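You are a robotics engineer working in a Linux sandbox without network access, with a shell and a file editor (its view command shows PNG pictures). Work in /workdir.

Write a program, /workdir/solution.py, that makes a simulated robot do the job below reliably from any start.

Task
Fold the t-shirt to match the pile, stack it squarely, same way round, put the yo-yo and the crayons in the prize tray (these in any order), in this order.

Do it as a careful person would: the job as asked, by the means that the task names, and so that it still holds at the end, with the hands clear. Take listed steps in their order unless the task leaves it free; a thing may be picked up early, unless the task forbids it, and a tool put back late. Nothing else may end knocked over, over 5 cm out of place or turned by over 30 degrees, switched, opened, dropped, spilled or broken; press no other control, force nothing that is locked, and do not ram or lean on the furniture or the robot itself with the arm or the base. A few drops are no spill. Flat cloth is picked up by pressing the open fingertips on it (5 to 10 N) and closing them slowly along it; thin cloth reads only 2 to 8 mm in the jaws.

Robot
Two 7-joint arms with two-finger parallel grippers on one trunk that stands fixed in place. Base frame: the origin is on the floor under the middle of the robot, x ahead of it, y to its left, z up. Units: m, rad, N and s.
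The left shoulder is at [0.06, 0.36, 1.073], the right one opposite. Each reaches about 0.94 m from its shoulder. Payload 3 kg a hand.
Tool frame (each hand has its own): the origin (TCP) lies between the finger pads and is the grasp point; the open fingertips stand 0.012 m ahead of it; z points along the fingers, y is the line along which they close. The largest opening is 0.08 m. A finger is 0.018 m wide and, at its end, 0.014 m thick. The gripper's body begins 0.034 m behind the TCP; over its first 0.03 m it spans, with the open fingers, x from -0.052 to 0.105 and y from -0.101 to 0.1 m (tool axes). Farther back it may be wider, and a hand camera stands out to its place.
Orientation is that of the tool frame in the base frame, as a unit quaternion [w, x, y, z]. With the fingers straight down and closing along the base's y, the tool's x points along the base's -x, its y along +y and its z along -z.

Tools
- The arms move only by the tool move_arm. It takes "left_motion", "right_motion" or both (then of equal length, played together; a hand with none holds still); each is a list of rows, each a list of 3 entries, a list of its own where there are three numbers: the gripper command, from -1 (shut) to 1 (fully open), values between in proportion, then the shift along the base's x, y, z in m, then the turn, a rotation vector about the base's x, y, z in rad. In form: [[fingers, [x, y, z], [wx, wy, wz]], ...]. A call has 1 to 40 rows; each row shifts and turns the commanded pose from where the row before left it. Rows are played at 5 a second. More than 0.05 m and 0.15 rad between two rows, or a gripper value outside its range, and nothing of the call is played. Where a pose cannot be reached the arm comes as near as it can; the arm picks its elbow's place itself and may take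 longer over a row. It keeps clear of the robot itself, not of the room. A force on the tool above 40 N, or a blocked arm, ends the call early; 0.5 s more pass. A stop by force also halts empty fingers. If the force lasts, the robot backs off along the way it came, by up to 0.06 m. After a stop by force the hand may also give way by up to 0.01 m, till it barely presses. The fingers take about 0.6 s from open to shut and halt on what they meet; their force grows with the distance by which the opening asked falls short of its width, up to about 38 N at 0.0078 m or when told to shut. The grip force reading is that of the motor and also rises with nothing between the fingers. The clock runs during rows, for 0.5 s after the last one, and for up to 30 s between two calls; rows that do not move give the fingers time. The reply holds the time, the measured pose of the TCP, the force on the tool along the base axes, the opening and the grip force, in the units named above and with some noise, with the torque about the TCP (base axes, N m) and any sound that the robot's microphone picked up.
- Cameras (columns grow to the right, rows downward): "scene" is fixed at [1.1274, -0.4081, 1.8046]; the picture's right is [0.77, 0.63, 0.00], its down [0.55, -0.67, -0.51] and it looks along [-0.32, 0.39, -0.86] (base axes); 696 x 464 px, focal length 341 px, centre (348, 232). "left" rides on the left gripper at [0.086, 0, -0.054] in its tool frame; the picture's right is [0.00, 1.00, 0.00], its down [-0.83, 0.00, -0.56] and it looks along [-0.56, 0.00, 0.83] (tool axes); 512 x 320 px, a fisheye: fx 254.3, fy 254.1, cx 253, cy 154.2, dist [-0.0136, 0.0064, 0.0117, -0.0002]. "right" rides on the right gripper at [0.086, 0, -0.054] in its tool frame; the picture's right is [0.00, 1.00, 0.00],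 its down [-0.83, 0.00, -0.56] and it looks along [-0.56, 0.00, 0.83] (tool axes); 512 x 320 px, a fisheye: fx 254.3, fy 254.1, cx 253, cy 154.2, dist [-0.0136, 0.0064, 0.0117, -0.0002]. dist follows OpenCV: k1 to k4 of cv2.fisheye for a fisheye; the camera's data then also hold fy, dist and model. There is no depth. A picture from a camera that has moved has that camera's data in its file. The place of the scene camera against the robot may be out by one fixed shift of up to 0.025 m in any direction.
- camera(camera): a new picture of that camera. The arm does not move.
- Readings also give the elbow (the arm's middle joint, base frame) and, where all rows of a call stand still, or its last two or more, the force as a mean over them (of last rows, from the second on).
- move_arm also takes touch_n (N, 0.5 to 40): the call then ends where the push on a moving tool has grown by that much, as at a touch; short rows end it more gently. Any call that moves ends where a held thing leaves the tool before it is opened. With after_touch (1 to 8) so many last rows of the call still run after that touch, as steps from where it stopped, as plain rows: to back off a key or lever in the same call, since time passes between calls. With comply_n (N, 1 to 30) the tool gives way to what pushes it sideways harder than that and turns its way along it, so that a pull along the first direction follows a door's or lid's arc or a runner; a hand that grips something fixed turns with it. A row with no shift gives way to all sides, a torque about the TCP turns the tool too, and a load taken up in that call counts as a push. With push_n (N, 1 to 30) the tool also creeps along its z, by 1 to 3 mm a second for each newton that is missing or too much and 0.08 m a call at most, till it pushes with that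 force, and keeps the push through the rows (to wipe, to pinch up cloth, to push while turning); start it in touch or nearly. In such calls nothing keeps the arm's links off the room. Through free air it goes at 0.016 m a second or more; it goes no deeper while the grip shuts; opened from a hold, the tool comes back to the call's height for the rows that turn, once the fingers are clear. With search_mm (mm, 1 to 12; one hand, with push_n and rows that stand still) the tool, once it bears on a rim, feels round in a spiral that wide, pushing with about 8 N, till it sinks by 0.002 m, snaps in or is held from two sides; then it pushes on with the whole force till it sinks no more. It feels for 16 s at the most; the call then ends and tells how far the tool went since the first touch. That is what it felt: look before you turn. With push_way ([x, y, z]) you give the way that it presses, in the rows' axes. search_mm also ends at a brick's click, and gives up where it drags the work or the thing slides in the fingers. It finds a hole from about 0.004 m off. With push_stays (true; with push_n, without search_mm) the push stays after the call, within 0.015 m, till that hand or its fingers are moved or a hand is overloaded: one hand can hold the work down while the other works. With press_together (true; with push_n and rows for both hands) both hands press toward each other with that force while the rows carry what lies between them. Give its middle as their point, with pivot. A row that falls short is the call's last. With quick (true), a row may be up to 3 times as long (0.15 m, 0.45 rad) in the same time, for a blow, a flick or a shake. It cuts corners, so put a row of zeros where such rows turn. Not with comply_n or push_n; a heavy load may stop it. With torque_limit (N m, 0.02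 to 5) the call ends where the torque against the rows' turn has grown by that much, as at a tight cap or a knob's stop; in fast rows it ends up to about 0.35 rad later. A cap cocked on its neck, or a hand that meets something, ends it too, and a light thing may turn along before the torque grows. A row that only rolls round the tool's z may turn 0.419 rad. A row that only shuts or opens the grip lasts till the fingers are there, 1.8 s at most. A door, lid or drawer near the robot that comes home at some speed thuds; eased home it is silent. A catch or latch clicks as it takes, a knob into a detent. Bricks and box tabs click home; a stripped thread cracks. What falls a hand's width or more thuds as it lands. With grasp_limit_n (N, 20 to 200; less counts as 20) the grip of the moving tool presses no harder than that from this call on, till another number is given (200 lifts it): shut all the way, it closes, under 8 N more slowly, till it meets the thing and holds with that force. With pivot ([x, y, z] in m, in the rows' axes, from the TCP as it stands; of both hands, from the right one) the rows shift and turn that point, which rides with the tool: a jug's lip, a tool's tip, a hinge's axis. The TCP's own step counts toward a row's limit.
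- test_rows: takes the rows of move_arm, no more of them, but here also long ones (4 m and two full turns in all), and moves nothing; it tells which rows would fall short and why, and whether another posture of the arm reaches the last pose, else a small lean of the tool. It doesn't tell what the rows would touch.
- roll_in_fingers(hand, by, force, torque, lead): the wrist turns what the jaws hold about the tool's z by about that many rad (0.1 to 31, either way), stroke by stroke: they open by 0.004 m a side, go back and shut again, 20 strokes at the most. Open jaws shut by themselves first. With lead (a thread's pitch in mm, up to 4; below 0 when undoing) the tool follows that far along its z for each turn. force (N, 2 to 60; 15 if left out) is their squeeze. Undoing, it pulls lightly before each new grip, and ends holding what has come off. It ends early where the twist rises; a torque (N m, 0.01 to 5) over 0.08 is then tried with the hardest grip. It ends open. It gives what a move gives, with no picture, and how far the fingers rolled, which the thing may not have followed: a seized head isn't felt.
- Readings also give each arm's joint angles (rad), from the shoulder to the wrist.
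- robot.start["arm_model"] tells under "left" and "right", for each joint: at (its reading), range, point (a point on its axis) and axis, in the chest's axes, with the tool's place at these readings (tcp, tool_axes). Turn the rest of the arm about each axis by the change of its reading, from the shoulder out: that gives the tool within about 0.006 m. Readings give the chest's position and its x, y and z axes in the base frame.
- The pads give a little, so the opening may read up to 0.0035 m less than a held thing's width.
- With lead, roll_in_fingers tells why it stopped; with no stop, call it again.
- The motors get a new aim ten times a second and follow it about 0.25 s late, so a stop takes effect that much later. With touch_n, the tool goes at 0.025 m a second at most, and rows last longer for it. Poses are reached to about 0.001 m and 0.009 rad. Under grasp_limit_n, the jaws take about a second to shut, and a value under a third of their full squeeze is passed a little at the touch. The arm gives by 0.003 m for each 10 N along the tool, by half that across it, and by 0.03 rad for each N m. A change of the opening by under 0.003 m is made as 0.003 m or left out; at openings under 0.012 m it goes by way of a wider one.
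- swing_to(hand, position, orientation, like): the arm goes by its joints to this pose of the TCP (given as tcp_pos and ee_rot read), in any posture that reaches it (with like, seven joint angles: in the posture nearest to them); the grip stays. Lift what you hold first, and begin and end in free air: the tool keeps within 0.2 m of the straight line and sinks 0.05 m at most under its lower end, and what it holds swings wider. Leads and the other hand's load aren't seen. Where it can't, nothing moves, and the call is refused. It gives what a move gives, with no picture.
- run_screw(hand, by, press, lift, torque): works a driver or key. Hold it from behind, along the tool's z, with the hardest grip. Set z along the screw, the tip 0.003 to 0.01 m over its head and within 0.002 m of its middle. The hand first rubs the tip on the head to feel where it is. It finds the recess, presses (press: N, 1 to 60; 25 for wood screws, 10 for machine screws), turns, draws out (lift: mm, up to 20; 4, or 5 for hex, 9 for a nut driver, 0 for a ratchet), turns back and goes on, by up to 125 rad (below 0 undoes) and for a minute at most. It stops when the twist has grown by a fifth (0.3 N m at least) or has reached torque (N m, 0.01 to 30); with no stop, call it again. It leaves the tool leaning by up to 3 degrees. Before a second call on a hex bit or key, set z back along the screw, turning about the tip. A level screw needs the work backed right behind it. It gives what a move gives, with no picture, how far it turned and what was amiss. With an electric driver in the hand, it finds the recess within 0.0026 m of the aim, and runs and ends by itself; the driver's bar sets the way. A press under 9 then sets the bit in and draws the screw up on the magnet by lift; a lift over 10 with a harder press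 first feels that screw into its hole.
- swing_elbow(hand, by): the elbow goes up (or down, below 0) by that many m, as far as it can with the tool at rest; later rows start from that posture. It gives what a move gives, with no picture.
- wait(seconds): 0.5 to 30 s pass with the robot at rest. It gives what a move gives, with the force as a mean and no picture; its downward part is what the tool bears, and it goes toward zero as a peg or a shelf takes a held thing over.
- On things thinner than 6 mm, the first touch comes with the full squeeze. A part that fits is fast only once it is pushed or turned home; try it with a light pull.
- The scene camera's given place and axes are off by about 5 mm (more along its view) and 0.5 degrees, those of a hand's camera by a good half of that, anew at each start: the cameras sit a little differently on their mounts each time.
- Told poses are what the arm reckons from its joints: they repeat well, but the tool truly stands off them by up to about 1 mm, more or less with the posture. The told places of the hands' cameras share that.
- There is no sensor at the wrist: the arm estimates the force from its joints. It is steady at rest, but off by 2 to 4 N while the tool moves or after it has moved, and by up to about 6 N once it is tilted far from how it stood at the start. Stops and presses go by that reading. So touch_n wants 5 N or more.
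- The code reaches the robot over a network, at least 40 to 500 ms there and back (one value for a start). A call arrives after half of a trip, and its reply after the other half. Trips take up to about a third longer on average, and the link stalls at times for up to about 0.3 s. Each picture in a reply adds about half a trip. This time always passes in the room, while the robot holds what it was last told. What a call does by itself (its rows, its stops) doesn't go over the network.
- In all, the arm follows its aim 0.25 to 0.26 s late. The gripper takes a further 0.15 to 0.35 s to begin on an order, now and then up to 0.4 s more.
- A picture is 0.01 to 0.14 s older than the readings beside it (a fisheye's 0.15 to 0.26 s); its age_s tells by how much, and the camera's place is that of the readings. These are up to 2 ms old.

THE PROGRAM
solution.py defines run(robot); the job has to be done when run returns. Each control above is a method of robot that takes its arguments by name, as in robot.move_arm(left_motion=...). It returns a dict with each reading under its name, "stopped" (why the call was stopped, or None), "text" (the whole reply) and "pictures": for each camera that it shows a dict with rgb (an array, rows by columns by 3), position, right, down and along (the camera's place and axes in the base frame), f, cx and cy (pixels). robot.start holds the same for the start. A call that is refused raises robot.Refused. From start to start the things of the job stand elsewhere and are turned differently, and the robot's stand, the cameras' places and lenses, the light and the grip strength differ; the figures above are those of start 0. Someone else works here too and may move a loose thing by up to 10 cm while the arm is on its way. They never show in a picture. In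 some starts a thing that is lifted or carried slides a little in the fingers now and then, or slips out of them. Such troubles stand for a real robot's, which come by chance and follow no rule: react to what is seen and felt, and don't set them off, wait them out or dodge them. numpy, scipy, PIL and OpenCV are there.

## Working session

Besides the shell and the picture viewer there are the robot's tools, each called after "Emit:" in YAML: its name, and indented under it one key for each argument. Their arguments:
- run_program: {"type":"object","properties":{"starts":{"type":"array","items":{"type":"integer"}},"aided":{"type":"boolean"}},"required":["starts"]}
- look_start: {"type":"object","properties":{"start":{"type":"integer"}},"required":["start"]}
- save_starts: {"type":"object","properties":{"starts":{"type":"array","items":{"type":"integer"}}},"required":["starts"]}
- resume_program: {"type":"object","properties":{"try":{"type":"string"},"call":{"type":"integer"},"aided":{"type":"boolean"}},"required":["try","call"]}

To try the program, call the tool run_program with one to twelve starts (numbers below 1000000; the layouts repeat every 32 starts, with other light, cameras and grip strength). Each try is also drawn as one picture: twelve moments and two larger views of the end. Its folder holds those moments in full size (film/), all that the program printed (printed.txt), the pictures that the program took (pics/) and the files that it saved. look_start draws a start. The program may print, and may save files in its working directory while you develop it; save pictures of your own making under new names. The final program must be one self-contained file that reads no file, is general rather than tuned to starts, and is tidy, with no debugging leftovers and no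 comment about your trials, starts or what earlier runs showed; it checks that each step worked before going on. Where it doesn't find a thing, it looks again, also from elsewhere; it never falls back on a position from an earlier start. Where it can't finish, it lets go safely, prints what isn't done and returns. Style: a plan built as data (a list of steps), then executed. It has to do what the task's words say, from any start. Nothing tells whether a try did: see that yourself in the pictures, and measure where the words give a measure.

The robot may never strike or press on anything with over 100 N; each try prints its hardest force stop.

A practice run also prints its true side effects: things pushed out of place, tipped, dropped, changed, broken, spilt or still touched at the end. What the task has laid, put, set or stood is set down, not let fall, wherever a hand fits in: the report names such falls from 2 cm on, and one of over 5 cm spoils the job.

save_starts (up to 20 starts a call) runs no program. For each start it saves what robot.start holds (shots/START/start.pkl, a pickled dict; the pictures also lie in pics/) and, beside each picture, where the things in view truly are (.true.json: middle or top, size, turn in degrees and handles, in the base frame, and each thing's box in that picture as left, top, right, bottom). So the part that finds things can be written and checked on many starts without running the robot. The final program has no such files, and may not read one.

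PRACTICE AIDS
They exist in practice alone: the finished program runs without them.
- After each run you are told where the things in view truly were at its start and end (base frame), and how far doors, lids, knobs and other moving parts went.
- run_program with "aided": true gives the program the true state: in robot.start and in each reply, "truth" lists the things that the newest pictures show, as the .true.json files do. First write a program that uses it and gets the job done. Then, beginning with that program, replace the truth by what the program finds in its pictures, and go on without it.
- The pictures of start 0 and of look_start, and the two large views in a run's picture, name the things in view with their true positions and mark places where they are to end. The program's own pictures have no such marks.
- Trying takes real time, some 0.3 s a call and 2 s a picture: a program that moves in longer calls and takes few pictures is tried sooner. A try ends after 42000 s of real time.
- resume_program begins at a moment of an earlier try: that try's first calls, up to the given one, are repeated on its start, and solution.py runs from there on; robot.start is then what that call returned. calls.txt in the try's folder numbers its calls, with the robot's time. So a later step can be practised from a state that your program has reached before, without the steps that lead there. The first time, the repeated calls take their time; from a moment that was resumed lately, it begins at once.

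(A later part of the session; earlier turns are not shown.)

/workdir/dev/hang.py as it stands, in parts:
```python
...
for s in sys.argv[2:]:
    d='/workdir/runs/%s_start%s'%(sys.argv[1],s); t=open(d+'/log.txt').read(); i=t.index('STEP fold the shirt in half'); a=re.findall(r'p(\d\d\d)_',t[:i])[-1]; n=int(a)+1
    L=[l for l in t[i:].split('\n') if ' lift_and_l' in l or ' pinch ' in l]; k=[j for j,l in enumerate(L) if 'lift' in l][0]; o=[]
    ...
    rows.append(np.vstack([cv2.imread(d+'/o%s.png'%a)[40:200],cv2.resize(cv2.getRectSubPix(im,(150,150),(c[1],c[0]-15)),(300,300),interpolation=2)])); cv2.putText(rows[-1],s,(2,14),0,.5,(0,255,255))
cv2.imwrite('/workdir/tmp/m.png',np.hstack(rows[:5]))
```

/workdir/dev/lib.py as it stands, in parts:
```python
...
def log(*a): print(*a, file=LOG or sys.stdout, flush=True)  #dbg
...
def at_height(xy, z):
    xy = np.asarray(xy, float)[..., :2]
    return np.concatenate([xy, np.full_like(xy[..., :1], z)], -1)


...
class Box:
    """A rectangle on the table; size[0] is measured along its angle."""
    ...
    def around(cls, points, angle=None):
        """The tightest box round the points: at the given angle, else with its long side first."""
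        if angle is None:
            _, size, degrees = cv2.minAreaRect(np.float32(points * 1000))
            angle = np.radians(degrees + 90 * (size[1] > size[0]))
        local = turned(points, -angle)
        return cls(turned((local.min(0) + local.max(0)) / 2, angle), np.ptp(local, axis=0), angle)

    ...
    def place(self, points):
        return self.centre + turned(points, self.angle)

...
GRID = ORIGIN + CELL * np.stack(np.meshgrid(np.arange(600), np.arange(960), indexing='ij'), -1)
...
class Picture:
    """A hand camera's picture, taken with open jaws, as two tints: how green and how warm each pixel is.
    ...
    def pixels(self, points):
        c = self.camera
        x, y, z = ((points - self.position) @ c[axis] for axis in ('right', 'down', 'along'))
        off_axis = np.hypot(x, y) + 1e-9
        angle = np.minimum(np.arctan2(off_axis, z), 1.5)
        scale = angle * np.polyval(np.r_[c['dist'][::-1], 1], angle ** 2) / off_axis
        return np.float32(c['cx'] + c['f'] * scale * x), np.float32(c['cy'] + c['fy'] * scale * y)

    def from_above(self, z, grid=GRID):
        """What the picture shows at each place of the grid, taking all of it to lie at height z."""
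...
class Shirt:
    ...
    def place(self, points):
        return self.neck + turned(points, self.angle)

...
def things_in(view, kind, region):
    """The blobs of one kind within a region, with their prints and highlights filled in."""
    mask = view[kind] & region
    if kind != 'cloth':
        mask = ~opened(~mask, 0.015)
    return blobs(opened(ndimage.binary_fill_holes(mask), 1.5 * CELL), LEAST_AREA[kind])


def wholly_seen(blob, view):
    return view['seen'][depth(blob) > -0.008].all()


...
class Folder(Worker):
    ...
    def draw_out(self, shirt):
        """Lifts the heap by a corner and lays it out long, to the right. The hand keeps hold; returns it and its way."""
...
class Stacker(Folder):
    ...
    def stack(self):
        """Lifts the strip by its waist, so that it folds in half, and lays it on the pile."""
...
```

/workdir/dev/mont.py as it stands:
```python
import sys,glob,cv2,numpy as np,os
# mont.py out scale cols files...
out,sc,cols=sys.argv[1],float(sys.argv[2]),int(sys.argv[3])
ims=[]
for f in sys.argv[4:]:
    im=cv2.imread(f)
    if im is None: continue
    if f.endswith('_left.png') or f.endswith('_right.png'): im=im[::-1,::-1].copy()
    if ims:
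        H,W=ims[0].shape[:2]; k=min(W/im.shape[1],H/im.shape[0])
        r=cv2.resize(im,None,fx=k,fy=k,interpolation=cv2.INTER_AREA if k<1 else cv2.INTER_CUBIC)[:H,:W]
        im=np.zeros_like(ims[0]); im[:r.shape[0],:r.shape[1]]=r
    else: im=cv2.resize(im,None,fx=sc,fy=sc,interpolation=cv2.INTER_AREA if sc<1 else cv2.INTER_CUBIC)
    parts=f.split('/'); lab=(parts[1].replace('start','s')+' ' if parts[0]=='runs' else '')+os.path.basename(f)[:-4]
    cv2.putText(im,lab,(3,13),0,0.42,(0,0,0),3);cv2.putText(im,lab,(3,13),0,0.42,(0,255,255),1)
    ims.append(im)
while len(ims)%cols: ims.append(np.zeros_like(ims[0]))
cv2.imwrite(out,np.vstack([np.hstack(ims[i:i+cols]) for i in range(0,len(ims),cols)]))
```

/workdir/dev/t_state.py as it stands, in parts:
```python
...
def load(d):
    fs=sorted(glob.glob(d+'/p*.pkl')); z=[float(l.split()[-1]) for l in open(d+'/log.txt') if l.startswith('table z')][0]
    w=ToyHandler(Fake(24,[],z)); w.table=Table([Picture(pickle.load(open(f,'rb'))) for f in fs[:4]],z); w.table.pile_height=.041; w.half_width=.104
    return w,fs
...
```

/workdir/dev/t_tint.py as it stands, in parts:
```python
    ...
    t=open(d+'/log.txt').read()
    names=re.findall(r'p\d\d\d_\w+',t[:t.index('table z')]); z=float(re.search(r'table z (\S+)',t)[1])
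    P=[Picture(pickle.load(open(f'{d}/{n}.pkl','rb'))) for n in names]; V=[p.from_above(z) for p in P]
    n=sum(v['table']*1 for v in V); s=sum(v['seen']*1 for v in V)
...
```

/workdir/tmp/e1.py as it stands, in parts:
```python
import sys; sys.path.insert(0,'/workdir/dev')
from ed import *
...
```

```bash
cd /workdir && cat > dev/fin.py <<'EOF'
"""fin.py batch [starts]: the stacked shirt from above, in the pile's axes (white box = pile)"""
import sys,glob,re,pickle
sys.path.insert(0,'/workdir/dev')
from lib import *
ims=[]
for d in ([f'/workdir/runs/{sys.argv[1]}_start{s}' for s in sys.argv[2:]] or sorted(glob.glob(f'/workdir/runs/{sys.argv[1]}_start*'))):
    t=open(d+'/log.txt').read()
    for m in re.finditer(r'^final.*out/edge',t,re.M):
        b=t[:m.start()]; n=re.findall(r'p\d\d\d_\w+',b)[-1]; z=float(re.search(r'table z (\S+)',t)[1])
        pile=eval(re.findall(r'^pile (.*)',b,re.M)[-1],{'Box':Box,'array':np.array,'np':np})
        p=Picture(pickle.load(open(f'{d}/{n}.pkl','rb'))); g=np.linspace(.15,-.15,330)
        pts=pile.place(np.stack(np.meshgrid(g,g,indexing='ij'),-1))
        im=cv2.remap(np.ascontiguousarray(p.rgb[...,::-1]),*p.pixels(at_height(pts,z+.06)),cv2.INTER_CUBIC)
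        h=np.int32(pile.size[::-1]/2*1100); cv2.rectangle(im,tuple((165-h).tolist()),tuple((165+h).tolist()),(255,255,255),1)
        cv2.putText(im,d.split('start')[1],(2,12),0,.45,(0,255,255)); ims.append(im)
c=min(4,len(ims)); ims+=[0*ims[0]]*(-len(ims)%c); cv2.imwrite('/workdir/tmp/m.png',np.vstack([np.hstack(ims[i:i+c]) for i in range(0,len(ims),c)]))
EOF
python3 dev/fin.py 031
```

```text
(no output)
```

View /workdir/tmp/m.png

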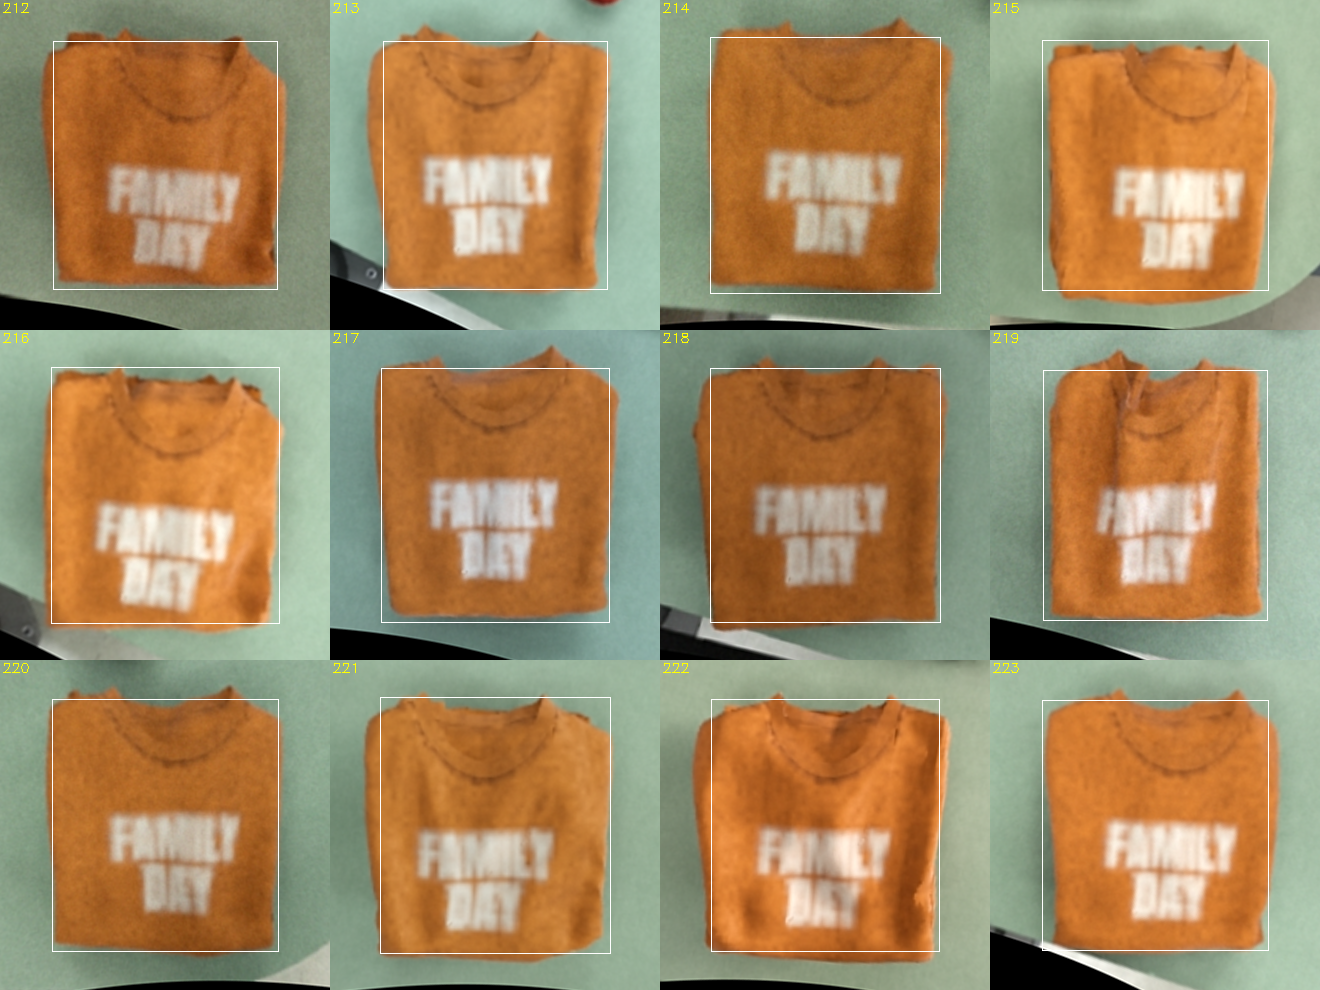

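```bash
cd /workdir && f=runs/031_start215/log.txt; sed -n '/STEP move the toys/,/STEP lay the/p' $f | cut -c1-200 | head -20; echo ...; sed -n '/STEP put the crayons/,$p' $f | sed 's/ q\[[^]]*\]//g' | cut -c1-210 | head -42; echo ....;  sed -n '/STEP put the yo/,$p' $f | sed 's/ q\[[^]]*\]//g' | grep -v "travel\|_left$\|_right$" | cut -c1-210 | head -30
```

```text
STEP move the toys out of the way
 17 travel     t=46.9 r=51 r [ 0.42  -0.58   1.25  -0.    -0.198  0.   ] F[0.6, -2.2, 2.1] w80.0 q[ 0.1 -0.3 -0.5  1.9 -0.2  1.7 -0.4] l [ 0.815  0.494  1.009  0.     0.056 -0.008] F[-0.7, -1.1, -1.0]
 18 p006_left
   found yo-yo Box(centre=array([0.874, 0.526]), size=array([0.058, 0.047]), angle=np.float64(3.141592653589793))
park yo-yo Box(centre=array([0.609, 0.305]), size=array([0.473, 0.528]), angle=np.float64(4.585112339967952)) (np.float64(0.0678315634046978), 'left', array([ 0.874,  0.526,  0.757, -3.142,  0.5  ,  0
carry yo-yo left [ 0.874  0.526  0.757 -3.142  0.5    0.   ] [ 0.76   0.82   0.757 -1.983  0.2    0.458]
 19 travel     t=54.7 r=61 l [ 0.845  0.527  0.811 -3.144  0.501 -0.001] F[0.0, -2.1, 0.6] w80.0 q[-0.6  1.1  0.4  1.4 -0.6  0.3 -3.1] r [ 0.42  -0.58   1.25  -0.    -0.198  0.   ] F[-0.3, -3.0, 1.3] 
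 20 carry      t=58.5 r=64 l [ 0.873  0.526  0.755 -3.144  0.501 -0.001] F[1.7, -0.8, 0.3] w80.0 q[-0.5  1.3  0.4  1.1 -0.6  0.4 -3.1]  
 21 p007_left
   between 152 0
 22 carry      t=61.0 r=68 l [ 0.873  0.526  0.756 -3.144  0.501 -0.001] F[1.7, -0.9, 0.2] w53.1 q[-0.5  1.3  0.4  1.1 -0.6  0.4 -3.1]  
 23 carry      t=66.1 r=78 l [ 0.76   0.819  0.798 -1.979  0.195  0.457] F[2.2, -1.8, -0.6] w53.1 q[-0.5  1.2 -0.1  1.1 -0.4  0.6 -2.2]  
 24 set_down   t=70.4 r=87 l [ 0.761  0.819  0.756 -1.978  0.206  0.46 ] F[1.1, -1.2, 0.6] w53.1 q[-0.5  1.3 -0.1  1.  -0.4  0.5 -2.2]  
 25 carry      t=71.8 r=88 l [ 0.761  0.819  0.755 -1.978  0.206  0.46 ] F[0.9, -1.2, 1.0] w63.2 q[-0.5  1.3 -0.1  1.  -0.4  0.5 -2.2]  
 26 carry      t=73.2 r=91 l [ 0.76   0.819  0.818 -1.978  0.206  0.46 ] F[2.3, -0.7, -2.3] w63.2 q[-0.5  1.1 -0.1  1.1 -0.4  0.5 -2.2]  
STEP lay the shirt flat
...
STEP put the crayons in the tray
110 travel     t=296.4 r=2796 r [ 0.419 -0.58   1.25   0.004 -0.202  0.002] F[0.7, -1.2, 0.8] w80.0 l [0.786 0.091 1.012 0.002 0.086 0.008] F[0.5, 0.5, 0.4] w79.5  
111 untwist left 298.5 [-0.   0.9  0.6  1.1 -0.5  1.3  0.6] [ 0.4  0.8 -0.   1.1 -0.   1.2  0.4] [-0.    -0.     0.     0.     0.002 -0.002] None
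112 p027_left
   found tray Box(centre=array([0.877, 0.031]), size=array([0.175, 0.129]), angle=np.float64(1.6183794296266951))
113 travel     t=302.8 r=2803 r [ 0.421 -0.579  1.25  -0.002 -0.196  0.002] F[0.0, -0.1, 0.6] w80.0 l [ 0.761  0.661  1.01  -0.002  0.076 -0.   ] F[1.8, -2.5, 0.5] w79.5  
114 p028_left
   found crayons Box(centre=array([0.831, 0.738]), size=array([0.101, 0.048]), angle=np.float64(2.9441971562223026))
plan None
draw_nearer crayons left [ 0.814  0.729  0.792 -2.686  0.629  0.308] [-0.099 -0.048]
115 travel     t=311.9 r=2811 l [ 0.815  0.729  0.793 -2.686  0.631  0.306] F[0.9, -2.2, 0.5] w15.4 r [ 0.421 -0.58   1.25  -0.002 -0.196  0.002] F[0.5, -2.2, 1.8] w80.0  
116 touch_down t=316.2 r=2816 l [ 0.815  0.729  0.763 -2.684  0.631  0.306] F[1.4, -1.2, 1.3] w15.4  
117 draw_neare t=319.6 r=2819 l [ 0.717  0.681  0.753 -2.688  0.64   0.307] F[4.9, 0.4, 4.9] w15.4  
118 draw_neare t=320.8 r=2820 l [ 0.715  0.68   0.791 -2.684  0.631  0.306] F[-0.9, -2.1, -1.2] w15.4  
119 travel     t=326.7 r=2826 r [ 0.421 -0.58   1.25   0.004 -0.202 -0.   ] F[0.2, -1.9, 0.7] w80.0 l [0.79  0.103 1.017 0.002 0.144 0.006] F[-0.9, -1.4, -0.5] w79.8  
120 p029_left
   found tray Box(centre=array([0.877, 0.03 ]), size=array([0.175, 0.13 ]), angle=np.float64(1.6220334905405547))
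121 travel     t=331.0 r=2830 r [ 0.42  -0.58   1.25   0.004 -0.202 -0.   ] F[-0.3, -1.5, 1.4] w80.0 l [ 0.73   0.649  0.994 -0.004 -0.124 -0.008] F[1.8, -2.0, 0.2] w79.8  
122 p030_left
123 travel     t=333.7 r=2834 r [ 0.42  -0.58   1.25  -0.006 -0.202  0.001] F[0.3, -0.5, 0.2] w80.0 l [ 0.678  0.603  1.232  0.004 -0.044  0.002] F[1.1, -0.5, -0.1] w79.8  
124 p031_left
   found crayons Box(centre=array([0.862, 0.781]), size=array([0.101, 0.05 ]), angle=np.float64(3.011890050600209))
125 travel     t=336.4 r=2837 r [ 0.419 -0.58   1.25   0.002 -0.198  0.002] F[-0.8, -1.9, 1.3] w80.0 l [ 0.777  0.689  1.016 -0.006  0.132 -0.   ] F[-0.3, -1.6, 0.5] w79.8  
126 p032_left
   found crayons Box(centre=array([0.863, 0.781]), size=array([0.102, 0.048]), angle=np.float64(3.030935513977856))
plan None
draw_nearer crayons left [ 0.847  0.772  0.792 -2.659  0.62   0.325] [-0.078 -0.078]
trouble the crayons is out of reach
STEP put the crayons in the tray
127 travel     t=340.9 r=2842 r [ 0.42  -0.58   1.25   0.002 -0.198  0.002] F[-0.2, -1.1, 0.8] w80.0 l [0.79  0.102 1.018 0.    0.146 0.004] F[0.3, 0.0, 0.4] w79.8  
128 p033_left
   found tray Box(centre=array([0.877, 0.03 ]), size=array([0.174, 0.129]), angle=np.float64(1.6207547238088826))
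129 travel     t=345.2 r=2847 r [ 0.421 -0.58   1.25  -0.006 -0.206 -0.001] F[-1.4, -1.9, 0.7] w80.0 l [ 0.78   0.689  1.017  0.006  0.138 -0.002] F[1.0, -1.6, -1.1] w79.8  
130 p034_left
   found crayons Box(centre=array([0.863, 0.78 ]), size=array([0.101, 0.048]), angle=np.float64(3.0244838730790846))
plan None
draw_nearer crayons left [ 0.846  0.772  0.792 -2.659  0.62   0.325] [-0.078 -0.078]
trouble the crayons is out of reach
STEP put the crayons in the tray
131 travel     t=349.6 r=2851 r [ 0.42  -0.581  1.25  -0.002 -0.2    0.   ] F[1.7, -2.2, 0.9] w80.0 l [ 0.79   0.103  1.016 -0.002  0.14  -0.004] F[1.3, -1.0, 0.5] w79.8  
132 p035_left
   found tray Box(centre=array([0.877, 0.03 ]), size=array([0.175, 0.13 ]), angle=np.float64(1.6207547238088826))
....
STEP put the yo-yo in the tray
   found tray Box(centre=array([0.877, 0.029]), size=array([0.175, 0.13 ]), angle=np.float64(1.6220334947017438))
   found yo-yo Box(centre=array([0.76 , 0.816]), size=array([0.055, 0.052]), angle=np.float64(3.141592653589793))
plan (np.float64(0.020395549538625254), 'left', array([0.76 , 0.816, 0.757, 0.524, 0.346, 0.2  ]), array([0.66 , 0.18 , 0.757, 0.432, 0.363, 0.168]))
carry yo-yo left [0.76  0.816 0.757 0.524 0.346 0.2  ] [0.66  0.18  0.757 0.432 0.363 0.168]
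152 carry      t=397.5 r=2905 l [0.76  0.815 0.756 0.518 0.342 0.195] F[0.6, 0.3, -0.7] w79.8  
   between 196 0
154 carry      t=399.8 r=2908 l [0.761 0.815 0.756 0.518 0.342 0.195] F[0.6, 0.1, -0.7] w53.6  
155 carry      t=406.1 r=2917 l [0.659 0.18  0.798 0.434 0.365 0.169] F[1.8, 0.1, 0.2] w53.6  
156 set_down   t=410.3 r=2924 l [0.659 0.18  0.756 0.436 0.367 0.168] F[2.4, -2.1, 1.3] w53.6  
157 carry      t=411.6 r=2925 l [0.659 0.181 0.756 0.436 0.367 0.168] F[2.6, -2.2, 0.9] w63.8  
158 carry      t=413.0 r=2926 l [0.659 0.181 0.818 0.434 0.367 0.168] F[2.0, -0.7, -2.1] w63.8  
160 untwist left 417.6 [ 0.8  0.8 -0.7  1.2  0.5  1.2  0.1] [ 0.4  0.7  0.   1.2 -0.1  1.1  0.4] [-0.     0.    -0.    -0.002  0.    -0.   ] None
   found tray Box(centre=array([0.877, 0.03 ]), size=array([0.175, 0.13 ]), angle=np.float64(1.6195381751781777))
   found yo-yo Box(centre=array([0.662, 0.18 ]), size=array([0.05, 0.05]), angle=np.float64(1.5707963267948966))
plan (np.float64(0.11604759151727909), 'right', array([ 0.653,  0.182,  0.757,  2.88 ,  0.676, -0.181]), array([ 0.841, -0.005,  0.761,  3.181,  0.699,  0.028]))
carry yo-yo right [ 0.653  0.182  0.757  2.88   0.676 -0.181] [ 0.841 -0.005  0.761  3.181  0.699  0.028]
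165 carry      t=432.2 r=2946 r [ 0.654  0.183  0.755  2.879  0.67  -0.181] F[-2.5, -1.0, -0.9] w80.0  
   between 178 0
167 carry      t=434.5 r=2948 r [ 0.654  0.182  0.755  2.877  0.678 -0.179] F[-1.4, -1.9, -1.1] w53.4  
168 carry      t=441.0 r=2959 r [ 0.84  -0.006  0.802  3.176  0.7    0.022] F[-1.8, -2.4, -0.6] w53.1  
169 set_down   t=445.2 r=3069 r [ 0.841 -0.004  0.761  3.184  0.7    0.029] F[-1.0, -1.9, 2.8] w53.1  
170 carry      t=446.3 r=3117 r [ 0.841 -0.004  0.76   3.186  0.7    0.026] F[-1.2, -2.0, 2.4] w63.2  
171 carry      t=447.7 r=3161 r [ 0.84  -0.005  0.822  3.184  0.7    0.027] F[-0.8, -2.2, -0.5] w63.2  
   found tray Box(centre=array([0.875, 0.024]), size=array([0.175, 0.13 ]), angle=np.float64(1.6575346679056935))
   found yo-yo Box(centre=array([ 0.844, -0.008]), size=array([0.055, 0.052]), angle=np.float64(1.5707963267948966))
STEP see that both toys lie in the tray
   found tray Box(centre=array([0.876, 0.024]), size=array([0.175, 0.13 ]), angle=np.float64(1.6539375611884588))
   found crayons Box(centre=array([0.864, 0.781]), size=array([0.103, 0.049]), angle=np.float64(3.017237678069088))
trouble the crayons is not in the tray
```

```bash
cd /workdir && grep -B8 -A3 "^trouble" runs/031_start213/log.txt | sed 's/ q\[[^]]*\]//g' | cut -c1-330; echo; grep -B3 "^trouble" runs/031_start221/log.txt | sed 's/ q\[[^]]*\]//g' | cut -c1-150; grep "^carry\|STEP" runs/031_start221/log.txt | cut -c1-150
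```

```text
123 travel     t=326.8 r=3000 r [ 0.419 -0.58   1.25   0.002 -0.198 -0.002] F[-1.9, 1.1, -1.3] w80.0 l [ 0.788  0.176  1.008 -0.004 -0.008  0.002] F[-0.6, 0.8, 1.7] w80.0  
124 p030_left
   found crayons Box(centre=array([0.826, 0.141]), size=array([0.094, 0.049]), angle=np.float64(1.4801364643342012))
plan None
draw_nearer crayons left [ 0.808  0.147  0.796 -3.419  0.673 -0.192] [-0.106  0.03 ]
125 travel     t=335.9 r=3008 l [ 0.808  0.146  0.795 -3.415  0.674 -0.196] F[-1.6, 0.5, 0.1] w16.8 r [ 0.419 -0.58   1.25   0.002 -0.198 -0.004] F[-1.5, 1.7, -0.1] w80.0  
126 touch_down t=339.6 r=3013 l [ 0.808  0.145  0.778 -3.413  0.678 -0.194] F[-1.2, 0.9, 0.1] w13.9 stopped in row 15 (left hand): the force on the tool changed by as muc 
127 draw_neare t=343.1 r=3016 l [ 0.703  0.177  0.758 -3.415  0.674 -0.194] F[1.5, 0.1, 1.8] w13.9  
trouble a move ended early (None)
STEP put the crayons in the tray
128 travel     t=350.5 r=3024 l [ 0.418  0.58   1.248  0.002 -0.202 -0.002] F[-1.9, 0.5, -0.3] w13.9 r [ 0.83  -0.468  1.014  0.     0.062 -0.008] F[-2.4, 0.5, 0.5] w80.0  
129 untwist left 353.3 [-1.7 -0.6  0.9  1.9  0.3  1.8 -0.9] [-0.5 -0.3  0.   1.9 -0.1  1.7 -0.5] [-0.  0. -0.  0.  0.  0.] None

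   between 189 5
 21 carry      t=56.8 r=72 l [ 0.731  0.461  0.762  1.215 -0.002 -0.001] F[0.9, 0.4, 0.1] w39.7  
 22 carry      t=58.4 r=75 l [ 0.728  0.465  0.805  1.133  0.003 -0.001] F[0.9, 0.1, -0.2] w22.9 stopped in row 4 (left hand): the held thing left the
trouble a move ended early (stopped in row 4 (left hand): the held thing left the tool; the commanded pose is now the measured one)
--
   between 179 9
143 carry      t=361.0 r=3573 l [ 0.726  0.462  0.761 -1.895  0.001 -0.002] F[0.8, 0.2, -0.6] w39.7  
144 carry      t=363.2 r=3576 l [ 0.721  0.426  0.804 -1.895 -0.007  0.003] F[-0.6, 0.9, -1.9] w9.6 stopped in row 5 (left hand): the held thing left 
trouble a move ended early (stopped in row 5 (left hand): the held thing left the tool; the commanded pose is now the measured one)
--
   between 201 9
154 carry      t=387.7 r=3602 l [ 0.722  0.465  0.762 -1.889 -0.062 -0.188] F[1.2, -1.1, 0.2] w39.7  
155 carry      t=389.6 r=3605 l [ 0.714  0.411  0.804 -1.895 -0.065 -0.195] F[0.6, 0.9, -0.4] w24.5 stopped in row 5 (left hand): the held thing left 
trouble a move ended early (stopped in row 5 (left hand): the held thing left the tool; the commanded pose is now the measured one)
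--
   between 174 0
196 carry      t=487.1 r=3721 l [ 0.608  0.512  0.761 -0.524 -0.003 -0.005] F[-0.2, 0.0, 0.1] w53.3  
197 carry      t=489.1 r=3724 l [ 0.613  0.422  0.804 -0.53   0.005  0.005] F[1.6, 0.0, -0.2] w47.1 stopped in row 7 (left hand): the held thing left 
trouble a move ended early (stopped in row 7 (left hand): the held thing left the tool; the commanded pose is now the measured one)
--
   between 169 0
208 carry      t=517.6 r=3752 l [ 0.609  0.488  0.761 -0.526  0.002  0.001] F[-0.2, -0.2, 0.2] w53.0  
209 carry      t=523.8 r=3762 l [ 0.636 -0.022  0.803 -0.582 -0.002 -0.001] F[-0.1, 0.2, -1.7] w27.9 stopped in row 25 (left hand): the held thing lef
trouble a move ended early (stopped in row 25 (left hand): the held thing left the tool; the commanded pose is now the measured one)
STEP find the things on the table
STEP feel the height of the table
STEP measure the pile
STEP move the toys out of the way
carry crayons left [ 0.731  0.46   0.762  1.212 -0.    -0.   ] [ 0.7    0.5    0.762  0.535 -0.    -0.   ]
STEP move the toys out of the way
carry yo-yo left [ 0.725  0.244  0.762 -1.047 -0.     0.   ] [ 0.68   0.52   0.762 -0.815 -0.     0.   ]
STEP lay the shirt flat
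STEP fold its sides under
STEP see that they are even
STEP slide the pile to where both hands reach it
STEP fold the shirt in half onto the pile
STEP see that it lies neatly
STEP slide the pile back
STEP put the crayons in the tray
carry crayons left [ 0.726  0.462  0.762 -1.893  0.     0.   ] [ 0.64  -0.08   0.762 -1.935  0.     0.   ]
STEP put the crayons in the tray
carry crayons left [ 0.722  0.464  0.762 -1.893 -0.063 -0.19 ] [ 0.64  -0.08   0.762 -1.935 -0.071 -0.187]
STEP put the crayons in the tray
carry crayons left [ 0.718  0.453  0.762 -1.893  0.     0.   ] [ 0.64  -0.08   0.762 -1.935  0.     0.   ]
carry crayons right [ 0.638 -0.078  0.762  1.218  0.104  0.282] [ 0.87  -0.345  0.766 -0.588  0.25  -0.166]
STEP put the yo-yo in the tray
carry yo-yo left [ 0.608  0.511  0.762 -0.524 -0.     0.   ] [ 0.64  -0.08   0.762 -0.585 -0.     0.   ]
STEP put the yo-yo in the tray
carry yo-yo left [ 0.609  0.488  0.762 -0.524 -0.     0.   ] [ 0.64  -0.08   0.762 -0.585 -0.     0.   ]
STEP put the yo-yo in the tray
carry yo-yo right [0.625 0.044 0.762 1.309 0.026 0.097] [ 0.845 -0.405  0.766  0.462  0.09   0.045]
STEP see that both toys lie in the tray
STEP take the hands away
```

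```bash
cd /workdir && grep -A22 "^trouble" runs/031_start213/log.txt | sed 's/ q\[[^]]*\]//g' | grep -v "travel\|_left$\|_right$"| cut -c1-200; grep -l "draw_nearer" runs/*/log.txt; for f in $(grep -l "draw_nearer" runs/*/log.txt | grep -v 031_); do echo $f; grep -B3 -A14 "^draw_nearer" $f | sed 's/ q\[[^]]*\]//g' | grep -v "travel\|_left$\|_right$\|tray"| cut -c1-160 | head -12; done
```

```text
trouble a move ended early (None)
STEP put the crayons in the tray
129 untwist left 353.3 [-1.7 -0.6  0.9  1.9  0.3  1.8 -0.9] [-0.5 -0.3  0.   1.9 -0.1  1.7 -0.5] [-0.  0. -0.  0.  0.  0.] None
   found tray Box(centre=array([ 0.891, -0.491]), size=array([0.17 , 0.125]), angle=np.float64(1.289564118837548))
   found crayons Box(centre=array([0.798, 0.149]), size=array([0.094, 0.047]), angle=np.float64(1.4711276561567357))
plan (np.float64(0.016610836267948095), 'left', array([ 0.798,  0.149,  0.761, -1.67 ,  0.01 ,  0.1  ]), array([ 0.58 , -0.18 ,  0.761, -1.679,  0.011,  0.099]))
carry crayons left [ 0.798  0.149  0.761 -1.67   0.01   0.1  ] [ 0.58  -0.18   0.761 -1.679  0.011  0.099]
134 carry      t=368.6 r=3042 l [ 0.799  0.149  0.76  -1.671  0.008  0.104] F[-1.0, 1.1, -0.7] w80.0  
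   between 169 0
136 carry      t=371.5 r=3046 l [ 0.799  0.149  0.761 -1.671  0.008  0.104] F[-0.9, 1.3, -0.4] w39.7  
137 carry      t=377.9 r=3057 l [ 0.58  -0.18   0.802 -1.677  0.014  0.098] F[-0.4, 1.5, 0.0] w39.7  
138 set_down   t=382.2 r=3063 l [ 0.58  -0.18   0.761 -1.687  0.016  0.097] F[0.5, 0.5, -1.3] w39.7  
139 carry      t=383.5 r=3064 l [ 0.58  -0.18   0.761 -1.687  0.016  0.097] F[0.3, 0.5, -0.7] w49.6  
140 carry      t=385.1 r=3066 l [ 0.58  -0.18   0.825 -1.687  0.016  0.097] F[-0.8, 0.6, -0.5] w49.6  
   found tray Box(centre=array([ 0.891, -0.491]), size=array([0.17 , 0.125]), angle=np.float64(1.2924966586718887))
runs/031_start213/log.txt
runs/031_start215/log.txt
```

```bash
cd /workdir && sed -n '/STEP put the crayons/,$p' runs/031_start219/log.txt | grep "_left$\|_right$\|found\|plan" | head -5; grep "park" runs/031_start219/log.txt | cut -c1-200; ls runs/031_start219/ | tr '\n' ' ' | cut -c1-600; cat dev/state.py
```

```text
131 p030_right
   found tray Box(centre=array([ 0.797, -0.707]), size=array([0.171, 0.121]), angle=np.float64(2.0344439174356084))
133 p031_left
   found crayons Box(centre=array([0.665, 0.121]), size=array([0.095, 0.044]), angle=np.float64(1.8157750060567805))
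plan None
park crayons Box(centre=array([ 0.468, -0.069]), size=array([0.473, 0.528]), angle=np.float64(4.677815633449498)) None
park yo-yo Box(centre=array([ 0.468, -0.069]), size=array([0.473, 0.528]), angle=np.float64(4.677815633449498)) (np.float64(0.015539527744782695), 'right', array([ 0.656, -0.034,  0.765,  0.785, -0.  
park crayons Box(centre=array([ 0.468, -0.069]), size=array([0.473, 0.528]), angle=np.float64(4.677815633449498)) None
park crayons Box(centre=array([ 0.468, -0.069]), size=array([0.473, 0.528]), angle=np.float64(4.677815633449498)) None
calls.txt film film.png log.txt o005.png o006.png o007.png o009.png o010.png o011.png o013.png o015.png o017.png o019.png o021.png o022.png o023.png o024.png o026.png o028.png o030.png o031.png o032.png o033.png o034.png o035.png o036.png o037.png o038.png o039.png o040.png o041.png o042.png o043.png o045.png o046.png o047.png o048.png o049.png o050.png o051.png o052.png o053.png o054.png p001_left.pkl p001_left.png p002_right.pkl p002_right.png p003_right.pkl p003_right.png p004_right.pkl p004_right.png p005_right.pkl p005_right.png p006_left.pkl p006_left.png p007_right.pkl p007_right.png p0
"""rebuilds the planner's state at the first log line that starts with `mark`"""
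import pickle,glob,re,os,sys
sys.path.insert(0,'/workdir/dev')
import lib
from lib import *
from fake import Fake
def state(run,mark):
    d='/workdir/runs/'+run; t=open(d+'/log.txt').read(); t=t[:t.index('\n'+mark)]
    os.chdir('/workdir'); job=Job(Fake(int(run.split('start')[1])%32 if not os.path.exists('shots/'+run.split('start')[1]) else int(run.split('start')[1]))); os.chdir('/workdir/tmp')
    ev=lambda s:eval(s,{'Box':Box,'array':np.array,'np':np}); P=lambda n:Picture(pickle.load(open(f'{d}/{n}.pkl','rb')))
    names=re.findall(r'p\d\d\d_\w+',t[:t.index('STEP feel')])
    z=float(re.search(r'table z (\S+)',t)[1]); job.table=Table([P(n) for n in names],z if os.environ.get('Z') is None else float(re.search(r'survey (\S+)',t)[1])); job.table.z=z; job.table.pile_height=.041
    for n,b in re.findall(r'found (\S+) (Box.*)',t): job.table.things[n]=ev(b)
    for n,b in re.findall(r'^carry (\S+) \w+ \[.*\] \[(.*)\]',t,re.M): job.table.things[n].centre=np.array(b.split()[:2],float)
    piles=[ev(b) for b in re.findall(r'^pile (Box.*)',t,re.M)]; job.home=piles[0]; job.table.things['pile']=piles[-1]; job.half_width=job.home.size[1]/2-.003
    job.berth=ev(re.search(r'^berth (.*)',t,re.M)[1])
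    if m:=re.search(r'(p\d\d\d_\w+)[^\n]*\n   strip (Box.*\)\)) widths',t):
        job.shirt=job.shirt_in(P(m[1])); job.strip=ev(m[2])
    job.P=P; job.last=re.findall(r'p\d\d\d_\w+',t)[-1]
    return job
```

```bash
cd /workdir && python3 dev/mont.py tmp/m.png 1.2 2 runs/031_start219/p031_left.png runs/031_start215/p032_left.png runs/031_start219/s016.png runs/031_start213/p030_left.png; ls runs/031_start219/s*.png
```

```text
runs/031_start219/s012.png
runs/031_start219/s014.png
runs/031_start219/s016.png
runs/031_start219/s018.png
runs/031_start219/s020.png
runs/031_start219/s025.png
runs/031_start219/s027.png
runs/031_start219/s029.png
```

View /workdir/tmp/m.png

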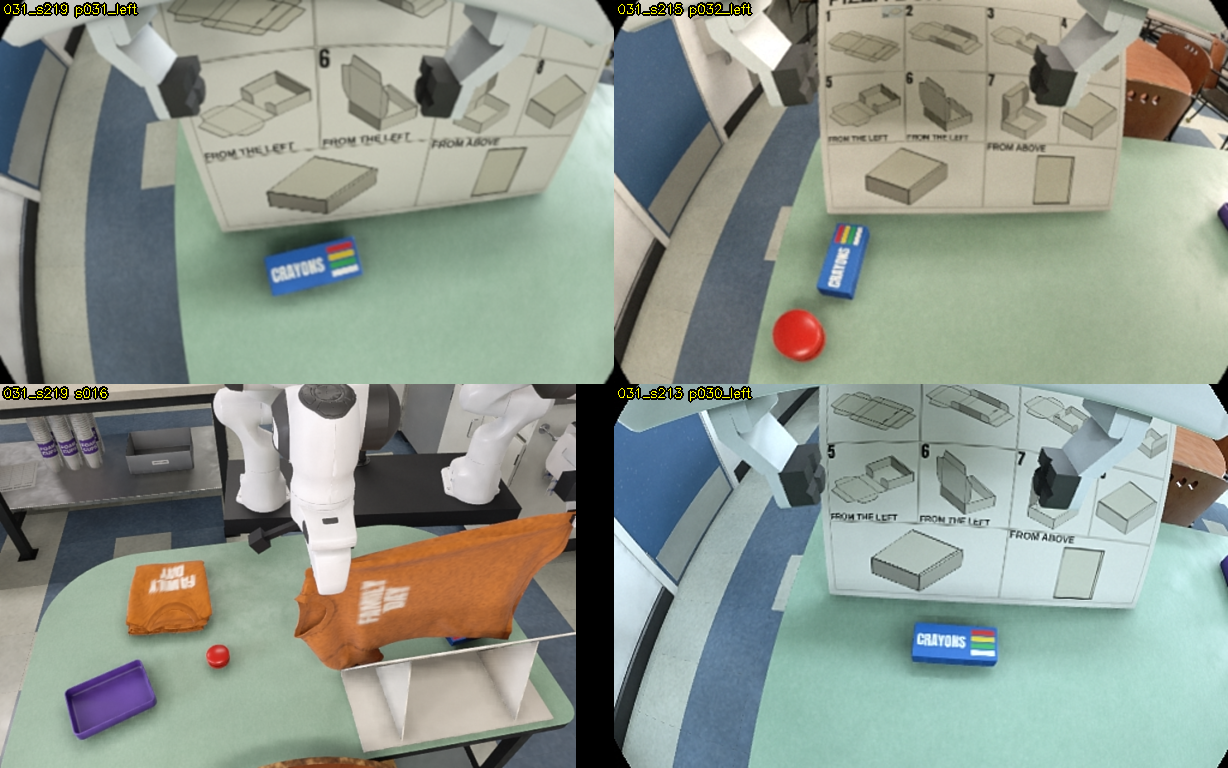

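```bash
cd /workdir && cat > dev/t_tray.py <<'EOF'
import sys,glob,re,pickle
sys.path.insert(0,'/workdir/dev')
from lib import *
d='/workdir/runs/'+sys.argv[1]; t=open(d+'/log.txt').read(); z=float(re.search(r'table z (\S+)',t)[1]); name=sys.argv[2]
for m in re.finditer(r'p\d\d\d_\w+|STEP.*|DO .*|draw_out.*|^push.*|fold_under .',t,re.M):
    n=m[0]
    if not re.match(r'p\d',n): print(n[:90]); continue
    v=Picture(pickle.load(open(f'{d}/{n}.pkl','rb'))).from_above(z+.02)
    for b in things_in(v,name,v['seen'])[:1]: print('  ',n,Box.around(GRID[b]).centre,round(Box.around(GRID[b]).angle,2),wholly_seen(b,v))
EOF
python3 dev/t_tray.py 031_start215 tray | head -44
```

```text
STEP find the things on the table
   p003_left [0.854 0.03 ] 1.55 True
   p004_left [0.854 0.026] 1.57 True
STEP feel the height of the table
STEP measure the pile
   p005_right [ 0.844 -0.003] 3.12 False
STEP move the toys out of the way
   p006_left [0.858 0.039] 1.57 False
STEP lay the shirt flat
   p008_left [0.854 0.029] 1.55 True
draw_out left [0.528 0.602] 0.003632149085102382 [0.58 0.18] 4.735112339967952
   p013_left [0.87 0.03] 1.57 False
DO plan_flat
   p015_left [0.855 0.03 ] 1.62 False
STEP fold its sides under
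fold_under 1
fold_under t
fold_under t
   p017_left [0.853 0.029] 1.62 False
fold_under -
fold_under t
fold_under t
STEP see that they are even
STEP slide the pile to where both hands reach it
   p022_right [0.867 0.   ] 0.06 False
STEP fold the shirt in half onto the pile
STEP see that it lies neatly
   p025_right [0.866 0.001] 0.07 False
STEP slide the pile back
STEP put the crayons in the tray
   p027_left [0.877 0.031] 1.62 True
   p029_left [0.878 0.03 ] 1.62 True
   p031_left [0.875 0.033] 1.62 True
STEP put the crayons in the tray
   p033_left [0.877 0.03 ] 1.62 True
STEP put the crayons in the tray
   p035_left [0.878 0.03 ] 1.62 True
STEP put the crayons in the tray
   p037_left [0.878 0.03 ] 1.63 True
STEP put the crayons in the tray
   p039_left [0.877 0.03 ] 1.62 True
STEP put the crayons in the tray
   p041_left [0.878 0.03 ] 1.63 True
STEP put the yo-yo in the tray
```

```bash
cd /workdir && sed -n '/STEP fold its/,/STEP see that it/p' runs/031_start215/log.txt | sed 's/ q\[[^]]*\]//g' | grep -v "test\|untwist\|path cost" | cut -c1-200 | sed -n 9,50p; cd runs/031_start215; ls s*.png; python3 /workdir/dev/mont.py /workdir/tmp/m.png 0.9 2 $(ls s*.png | tail -4)
```

```text
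 74 let_go     t=204.4 r=1724 l [ 0.749  0.502  0.811 -1.657 -0.001  0.001] F[0.8, -1.0, -1.3] w23.5 r [0.719 0.082 0.811 1.477 0.057 0.041] F[0.0, 0.2, 1.6] w23.5  
 75 travel     t=209.6 r=1728 r [ 0.419 -0.581  1.249  0.004 -0.2   -0.002] F[0.7, -1.1, 1.9] w23.5 l [ 0.675  0.304  1.215 -0.004 -0.257 -0.001] F[1.1, 0.5, 0.0] w79.5  
 76 p017_left
 77 travel     t=211.7 r=1731 r [ 0.421 -0.58   1.25  -0.004 -0.2   -0.004] F[0.6, -0.5, 1.3] w23.5 l [ 0.628  0.298  1.261  0.004 -0.315  0.001] F[2.2, 1.5, -0.4] w79.5  
 78 p018_left
   excess -0.023182832924298753
fold_under -1 False 0.0 [-0.024 -0.101 -0.453 -0.098]
 80 travel     t=219.2 r=1738 l [ 0.557  0.518  0.801 -1.623  0.004 -0.002] F[0.7, 0.1, 0.2] w34.5 r [ 0.528  0.089  0.801  1.523 -0.006 -0.006] F[0.1, -0.1, 1.7] w34.5  
 81 pinch      t=221.0 r=1750 l [ 0.557  0.517  0.754 -1.623 -0.004  0.007] F[0.1, 0.4, 5.0] w34.8 r [0.53  0.088 0.753 1.513 0.002 0.007] F[0.9, -0.4, 3.9] w34.5  
 82 pinch      t=223.8 r=1795 l [ 0.557  0.516  0.754 -1.629  0.004  0.007] F[0.0, -1.1, 7.7] w3.5 r [0.53  0.087 0.753 1.511 0.006 0.005] F[-0.1, -3.4, 3.6] w3.5  
 83 fold_under t=226.6 r=1861 l [ 0.692  0.519  0.851 -1.629 -0.003 -0.006] F[2.0, -1.0, -1.2] w3.5 r [ 0.664  0.07   0.852  1.513 -0.003  0.   ] F[0.1, 0.8, 1.5] w3.5  
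 85 fold_under t=229.1 r=1929 l [ 0.547  0.521  0.761 -1.619 -0.004  0.004] F[2.5, -0.7, 1.1] w3.5 r [ 0.517  0.086  0.761  1.52  -0.003  0.   ] F[1.4, -1.5, 1.3] w3.5  
 86 let_go     t=230.3 r=1961 l [ 0.547  0.52   0.761 -1.619 -0.004  0.004] F[2.2, -0.8, 0.8] w23.5 r [ 0.517  0.086  0.761  1.52  -0.003  0.   ] F[1.2, -1.3, 1.0] w23.5  
 87 let_go     t=231.5 r=1982 l [ 0.526  0.521  0.811 -1.619 -0.006  0.003] F[1.2, -1.3, -2.0] w23.5 r [ 0.497  0.087  0.81   1.52  -0.006  0.   ] F[-0.7, -1.8, -0.7] w23.5  
STEP see that they are even
 88 travel     t=236.6 r=1987 r [ 0.419 -0.579  1.25   0.    -0.202 -0.004] F[-0.4, -1.7, 0.3] w23.5 l [ 0.658  0.295  1.108  0.002 -0.37   0.004] F[1.8, -0.5, -0.6] w80.0  
 89 p020_left
 90 travel     t=239.1 r=1990 r [ 0.421 -0.58   1.25   0.002 -0.202 -0.004] F[0.0, -0.9, 1.0] w23.5 l [ 0.635  0.3    1.262 -0.    -0.297  0.   ] F[2.2, 0.4, 0.8] w80.0  
 91 p021_left
   strip Box(centre=array([0.615, 0.293]), size=array([0.494, 0.197]), angle=np.float64(-1.655295895750391)) widths [np.float64(0.196), np.float64(0.186), np.float64(0.178), np.float64(0.179), np.floa
STEP slide the pile to where both hands reach it
berth Box(centre=array([ 0.622, -0.078]), size=array([0.23 , 0.208]), angle=np.float64(0.06249575215537373)) [0. 0.] [np.float64(0.0), np.float64(0.1), np.float64(0.32), np.float64(0.14), np.float64(0
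 93 travel     t=245.8 r=1999 l [ 0.42   0.58   1.25  -0.002 -0.198  0.   ] F[1.8, -0.5, 1.1] w80.0 r [ 0.673 -0.084  1.079 -0.002 -0.338  0.004] F[-0.2, -2.3, 0.5] w80.0  
 94 p022_right
pile Box(centre=array([ 0.614, -0.082]), size=array([0.229, 0.207]), angle=np.float64(0.09625558835225068))
 95 travel     t=250.2 r=2003 r [ 0.42  -0.58   1.25   0.004 -0.204  0.002] F[0.4, 0.7, 1.7] w80.0 l [ 0.672  0.293  1.107  0.002 -0.364  0.002] F[0.6, 0.6, 0.6] w80.0  
 96 p023_left
STEP fold the shirt in half onto the pile
 98 travel     t=259.3 r=2013 l [ 0.666  0.286  0.805 -3.229 -0.393  0.037] F[1.6, 0.1, -0.2] w58.9 r [0.563 0.295 0.805 0.287 0.392 0.116] F[-1.4, -1.8, 1.6] w59.7  
 99 pinch      t=261.3 r=2036 l [ 0.665  0.286  0.757 -3.221 -0.402  0.032] F[1.1, -0.2, 9.0] w58.9 r [0.563 0.294 0.757 0.287 0.397 0.112] F[-0.6, -2.4, 6.5] w59.7  
100 pinch      t=265.1 r=2163 l [ 0.666  0.286  0.757 -3.221 -0.4    0.034] F[2.5, -0.9, 8.6] w5.8 r [0.564 0.294 0.757 0.287 0.399 0.115] F[1.2, -1.9, 6.7] w6.1  
101 lift_and_l t=272.0 r=2392 l [ 0.762 -0.012  1.021 -1.479  0.061 -0.617] F[-0.2, -2.9, 1.2] w5.5 r [ 0.773 -0.123  1.021  2.036 -0.203  0.572] F[1.0, 1.7, 2.1] w6.1  
103 lift_and_l t=275.8 r=2520 l [ 0.519 -0.034  0.807 -1.474  0.035 -0.399] F[0.6, -4.6, 2.8] w5.5 r [ 0.531 -0.145  0.808  2.037 -0.178  0.36 ] F[0.3, 2.4, 3.5] w6.1  
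104 let_go     t=281.9 r=2735 l [ 0.519 -0.034  0.807 -1.474  0.035 -0.399] F[0.1, -0.2, -0.5] w26.4 r [ 0.53  -0.147  0.807  2.037 -0.178  0.36 ] F[0.8, 0.7, 2.4] w26.1  
105 let_go     t=283.1 r=2780 l [ 0.499 -0.035  0.856 -1.471  0.04  -0.397] F[0.1, -0.1, 0.5] w26.4 r [ 0.511 -0.149  0.857  2.035 -0.177  0.36 ] F[0.3, -1.0, 1.2] w26.1  
STEP see that it lies neatly
s009.png
s011.png
s014.png
s016.png
s019.png
s024.png
s026.png
```

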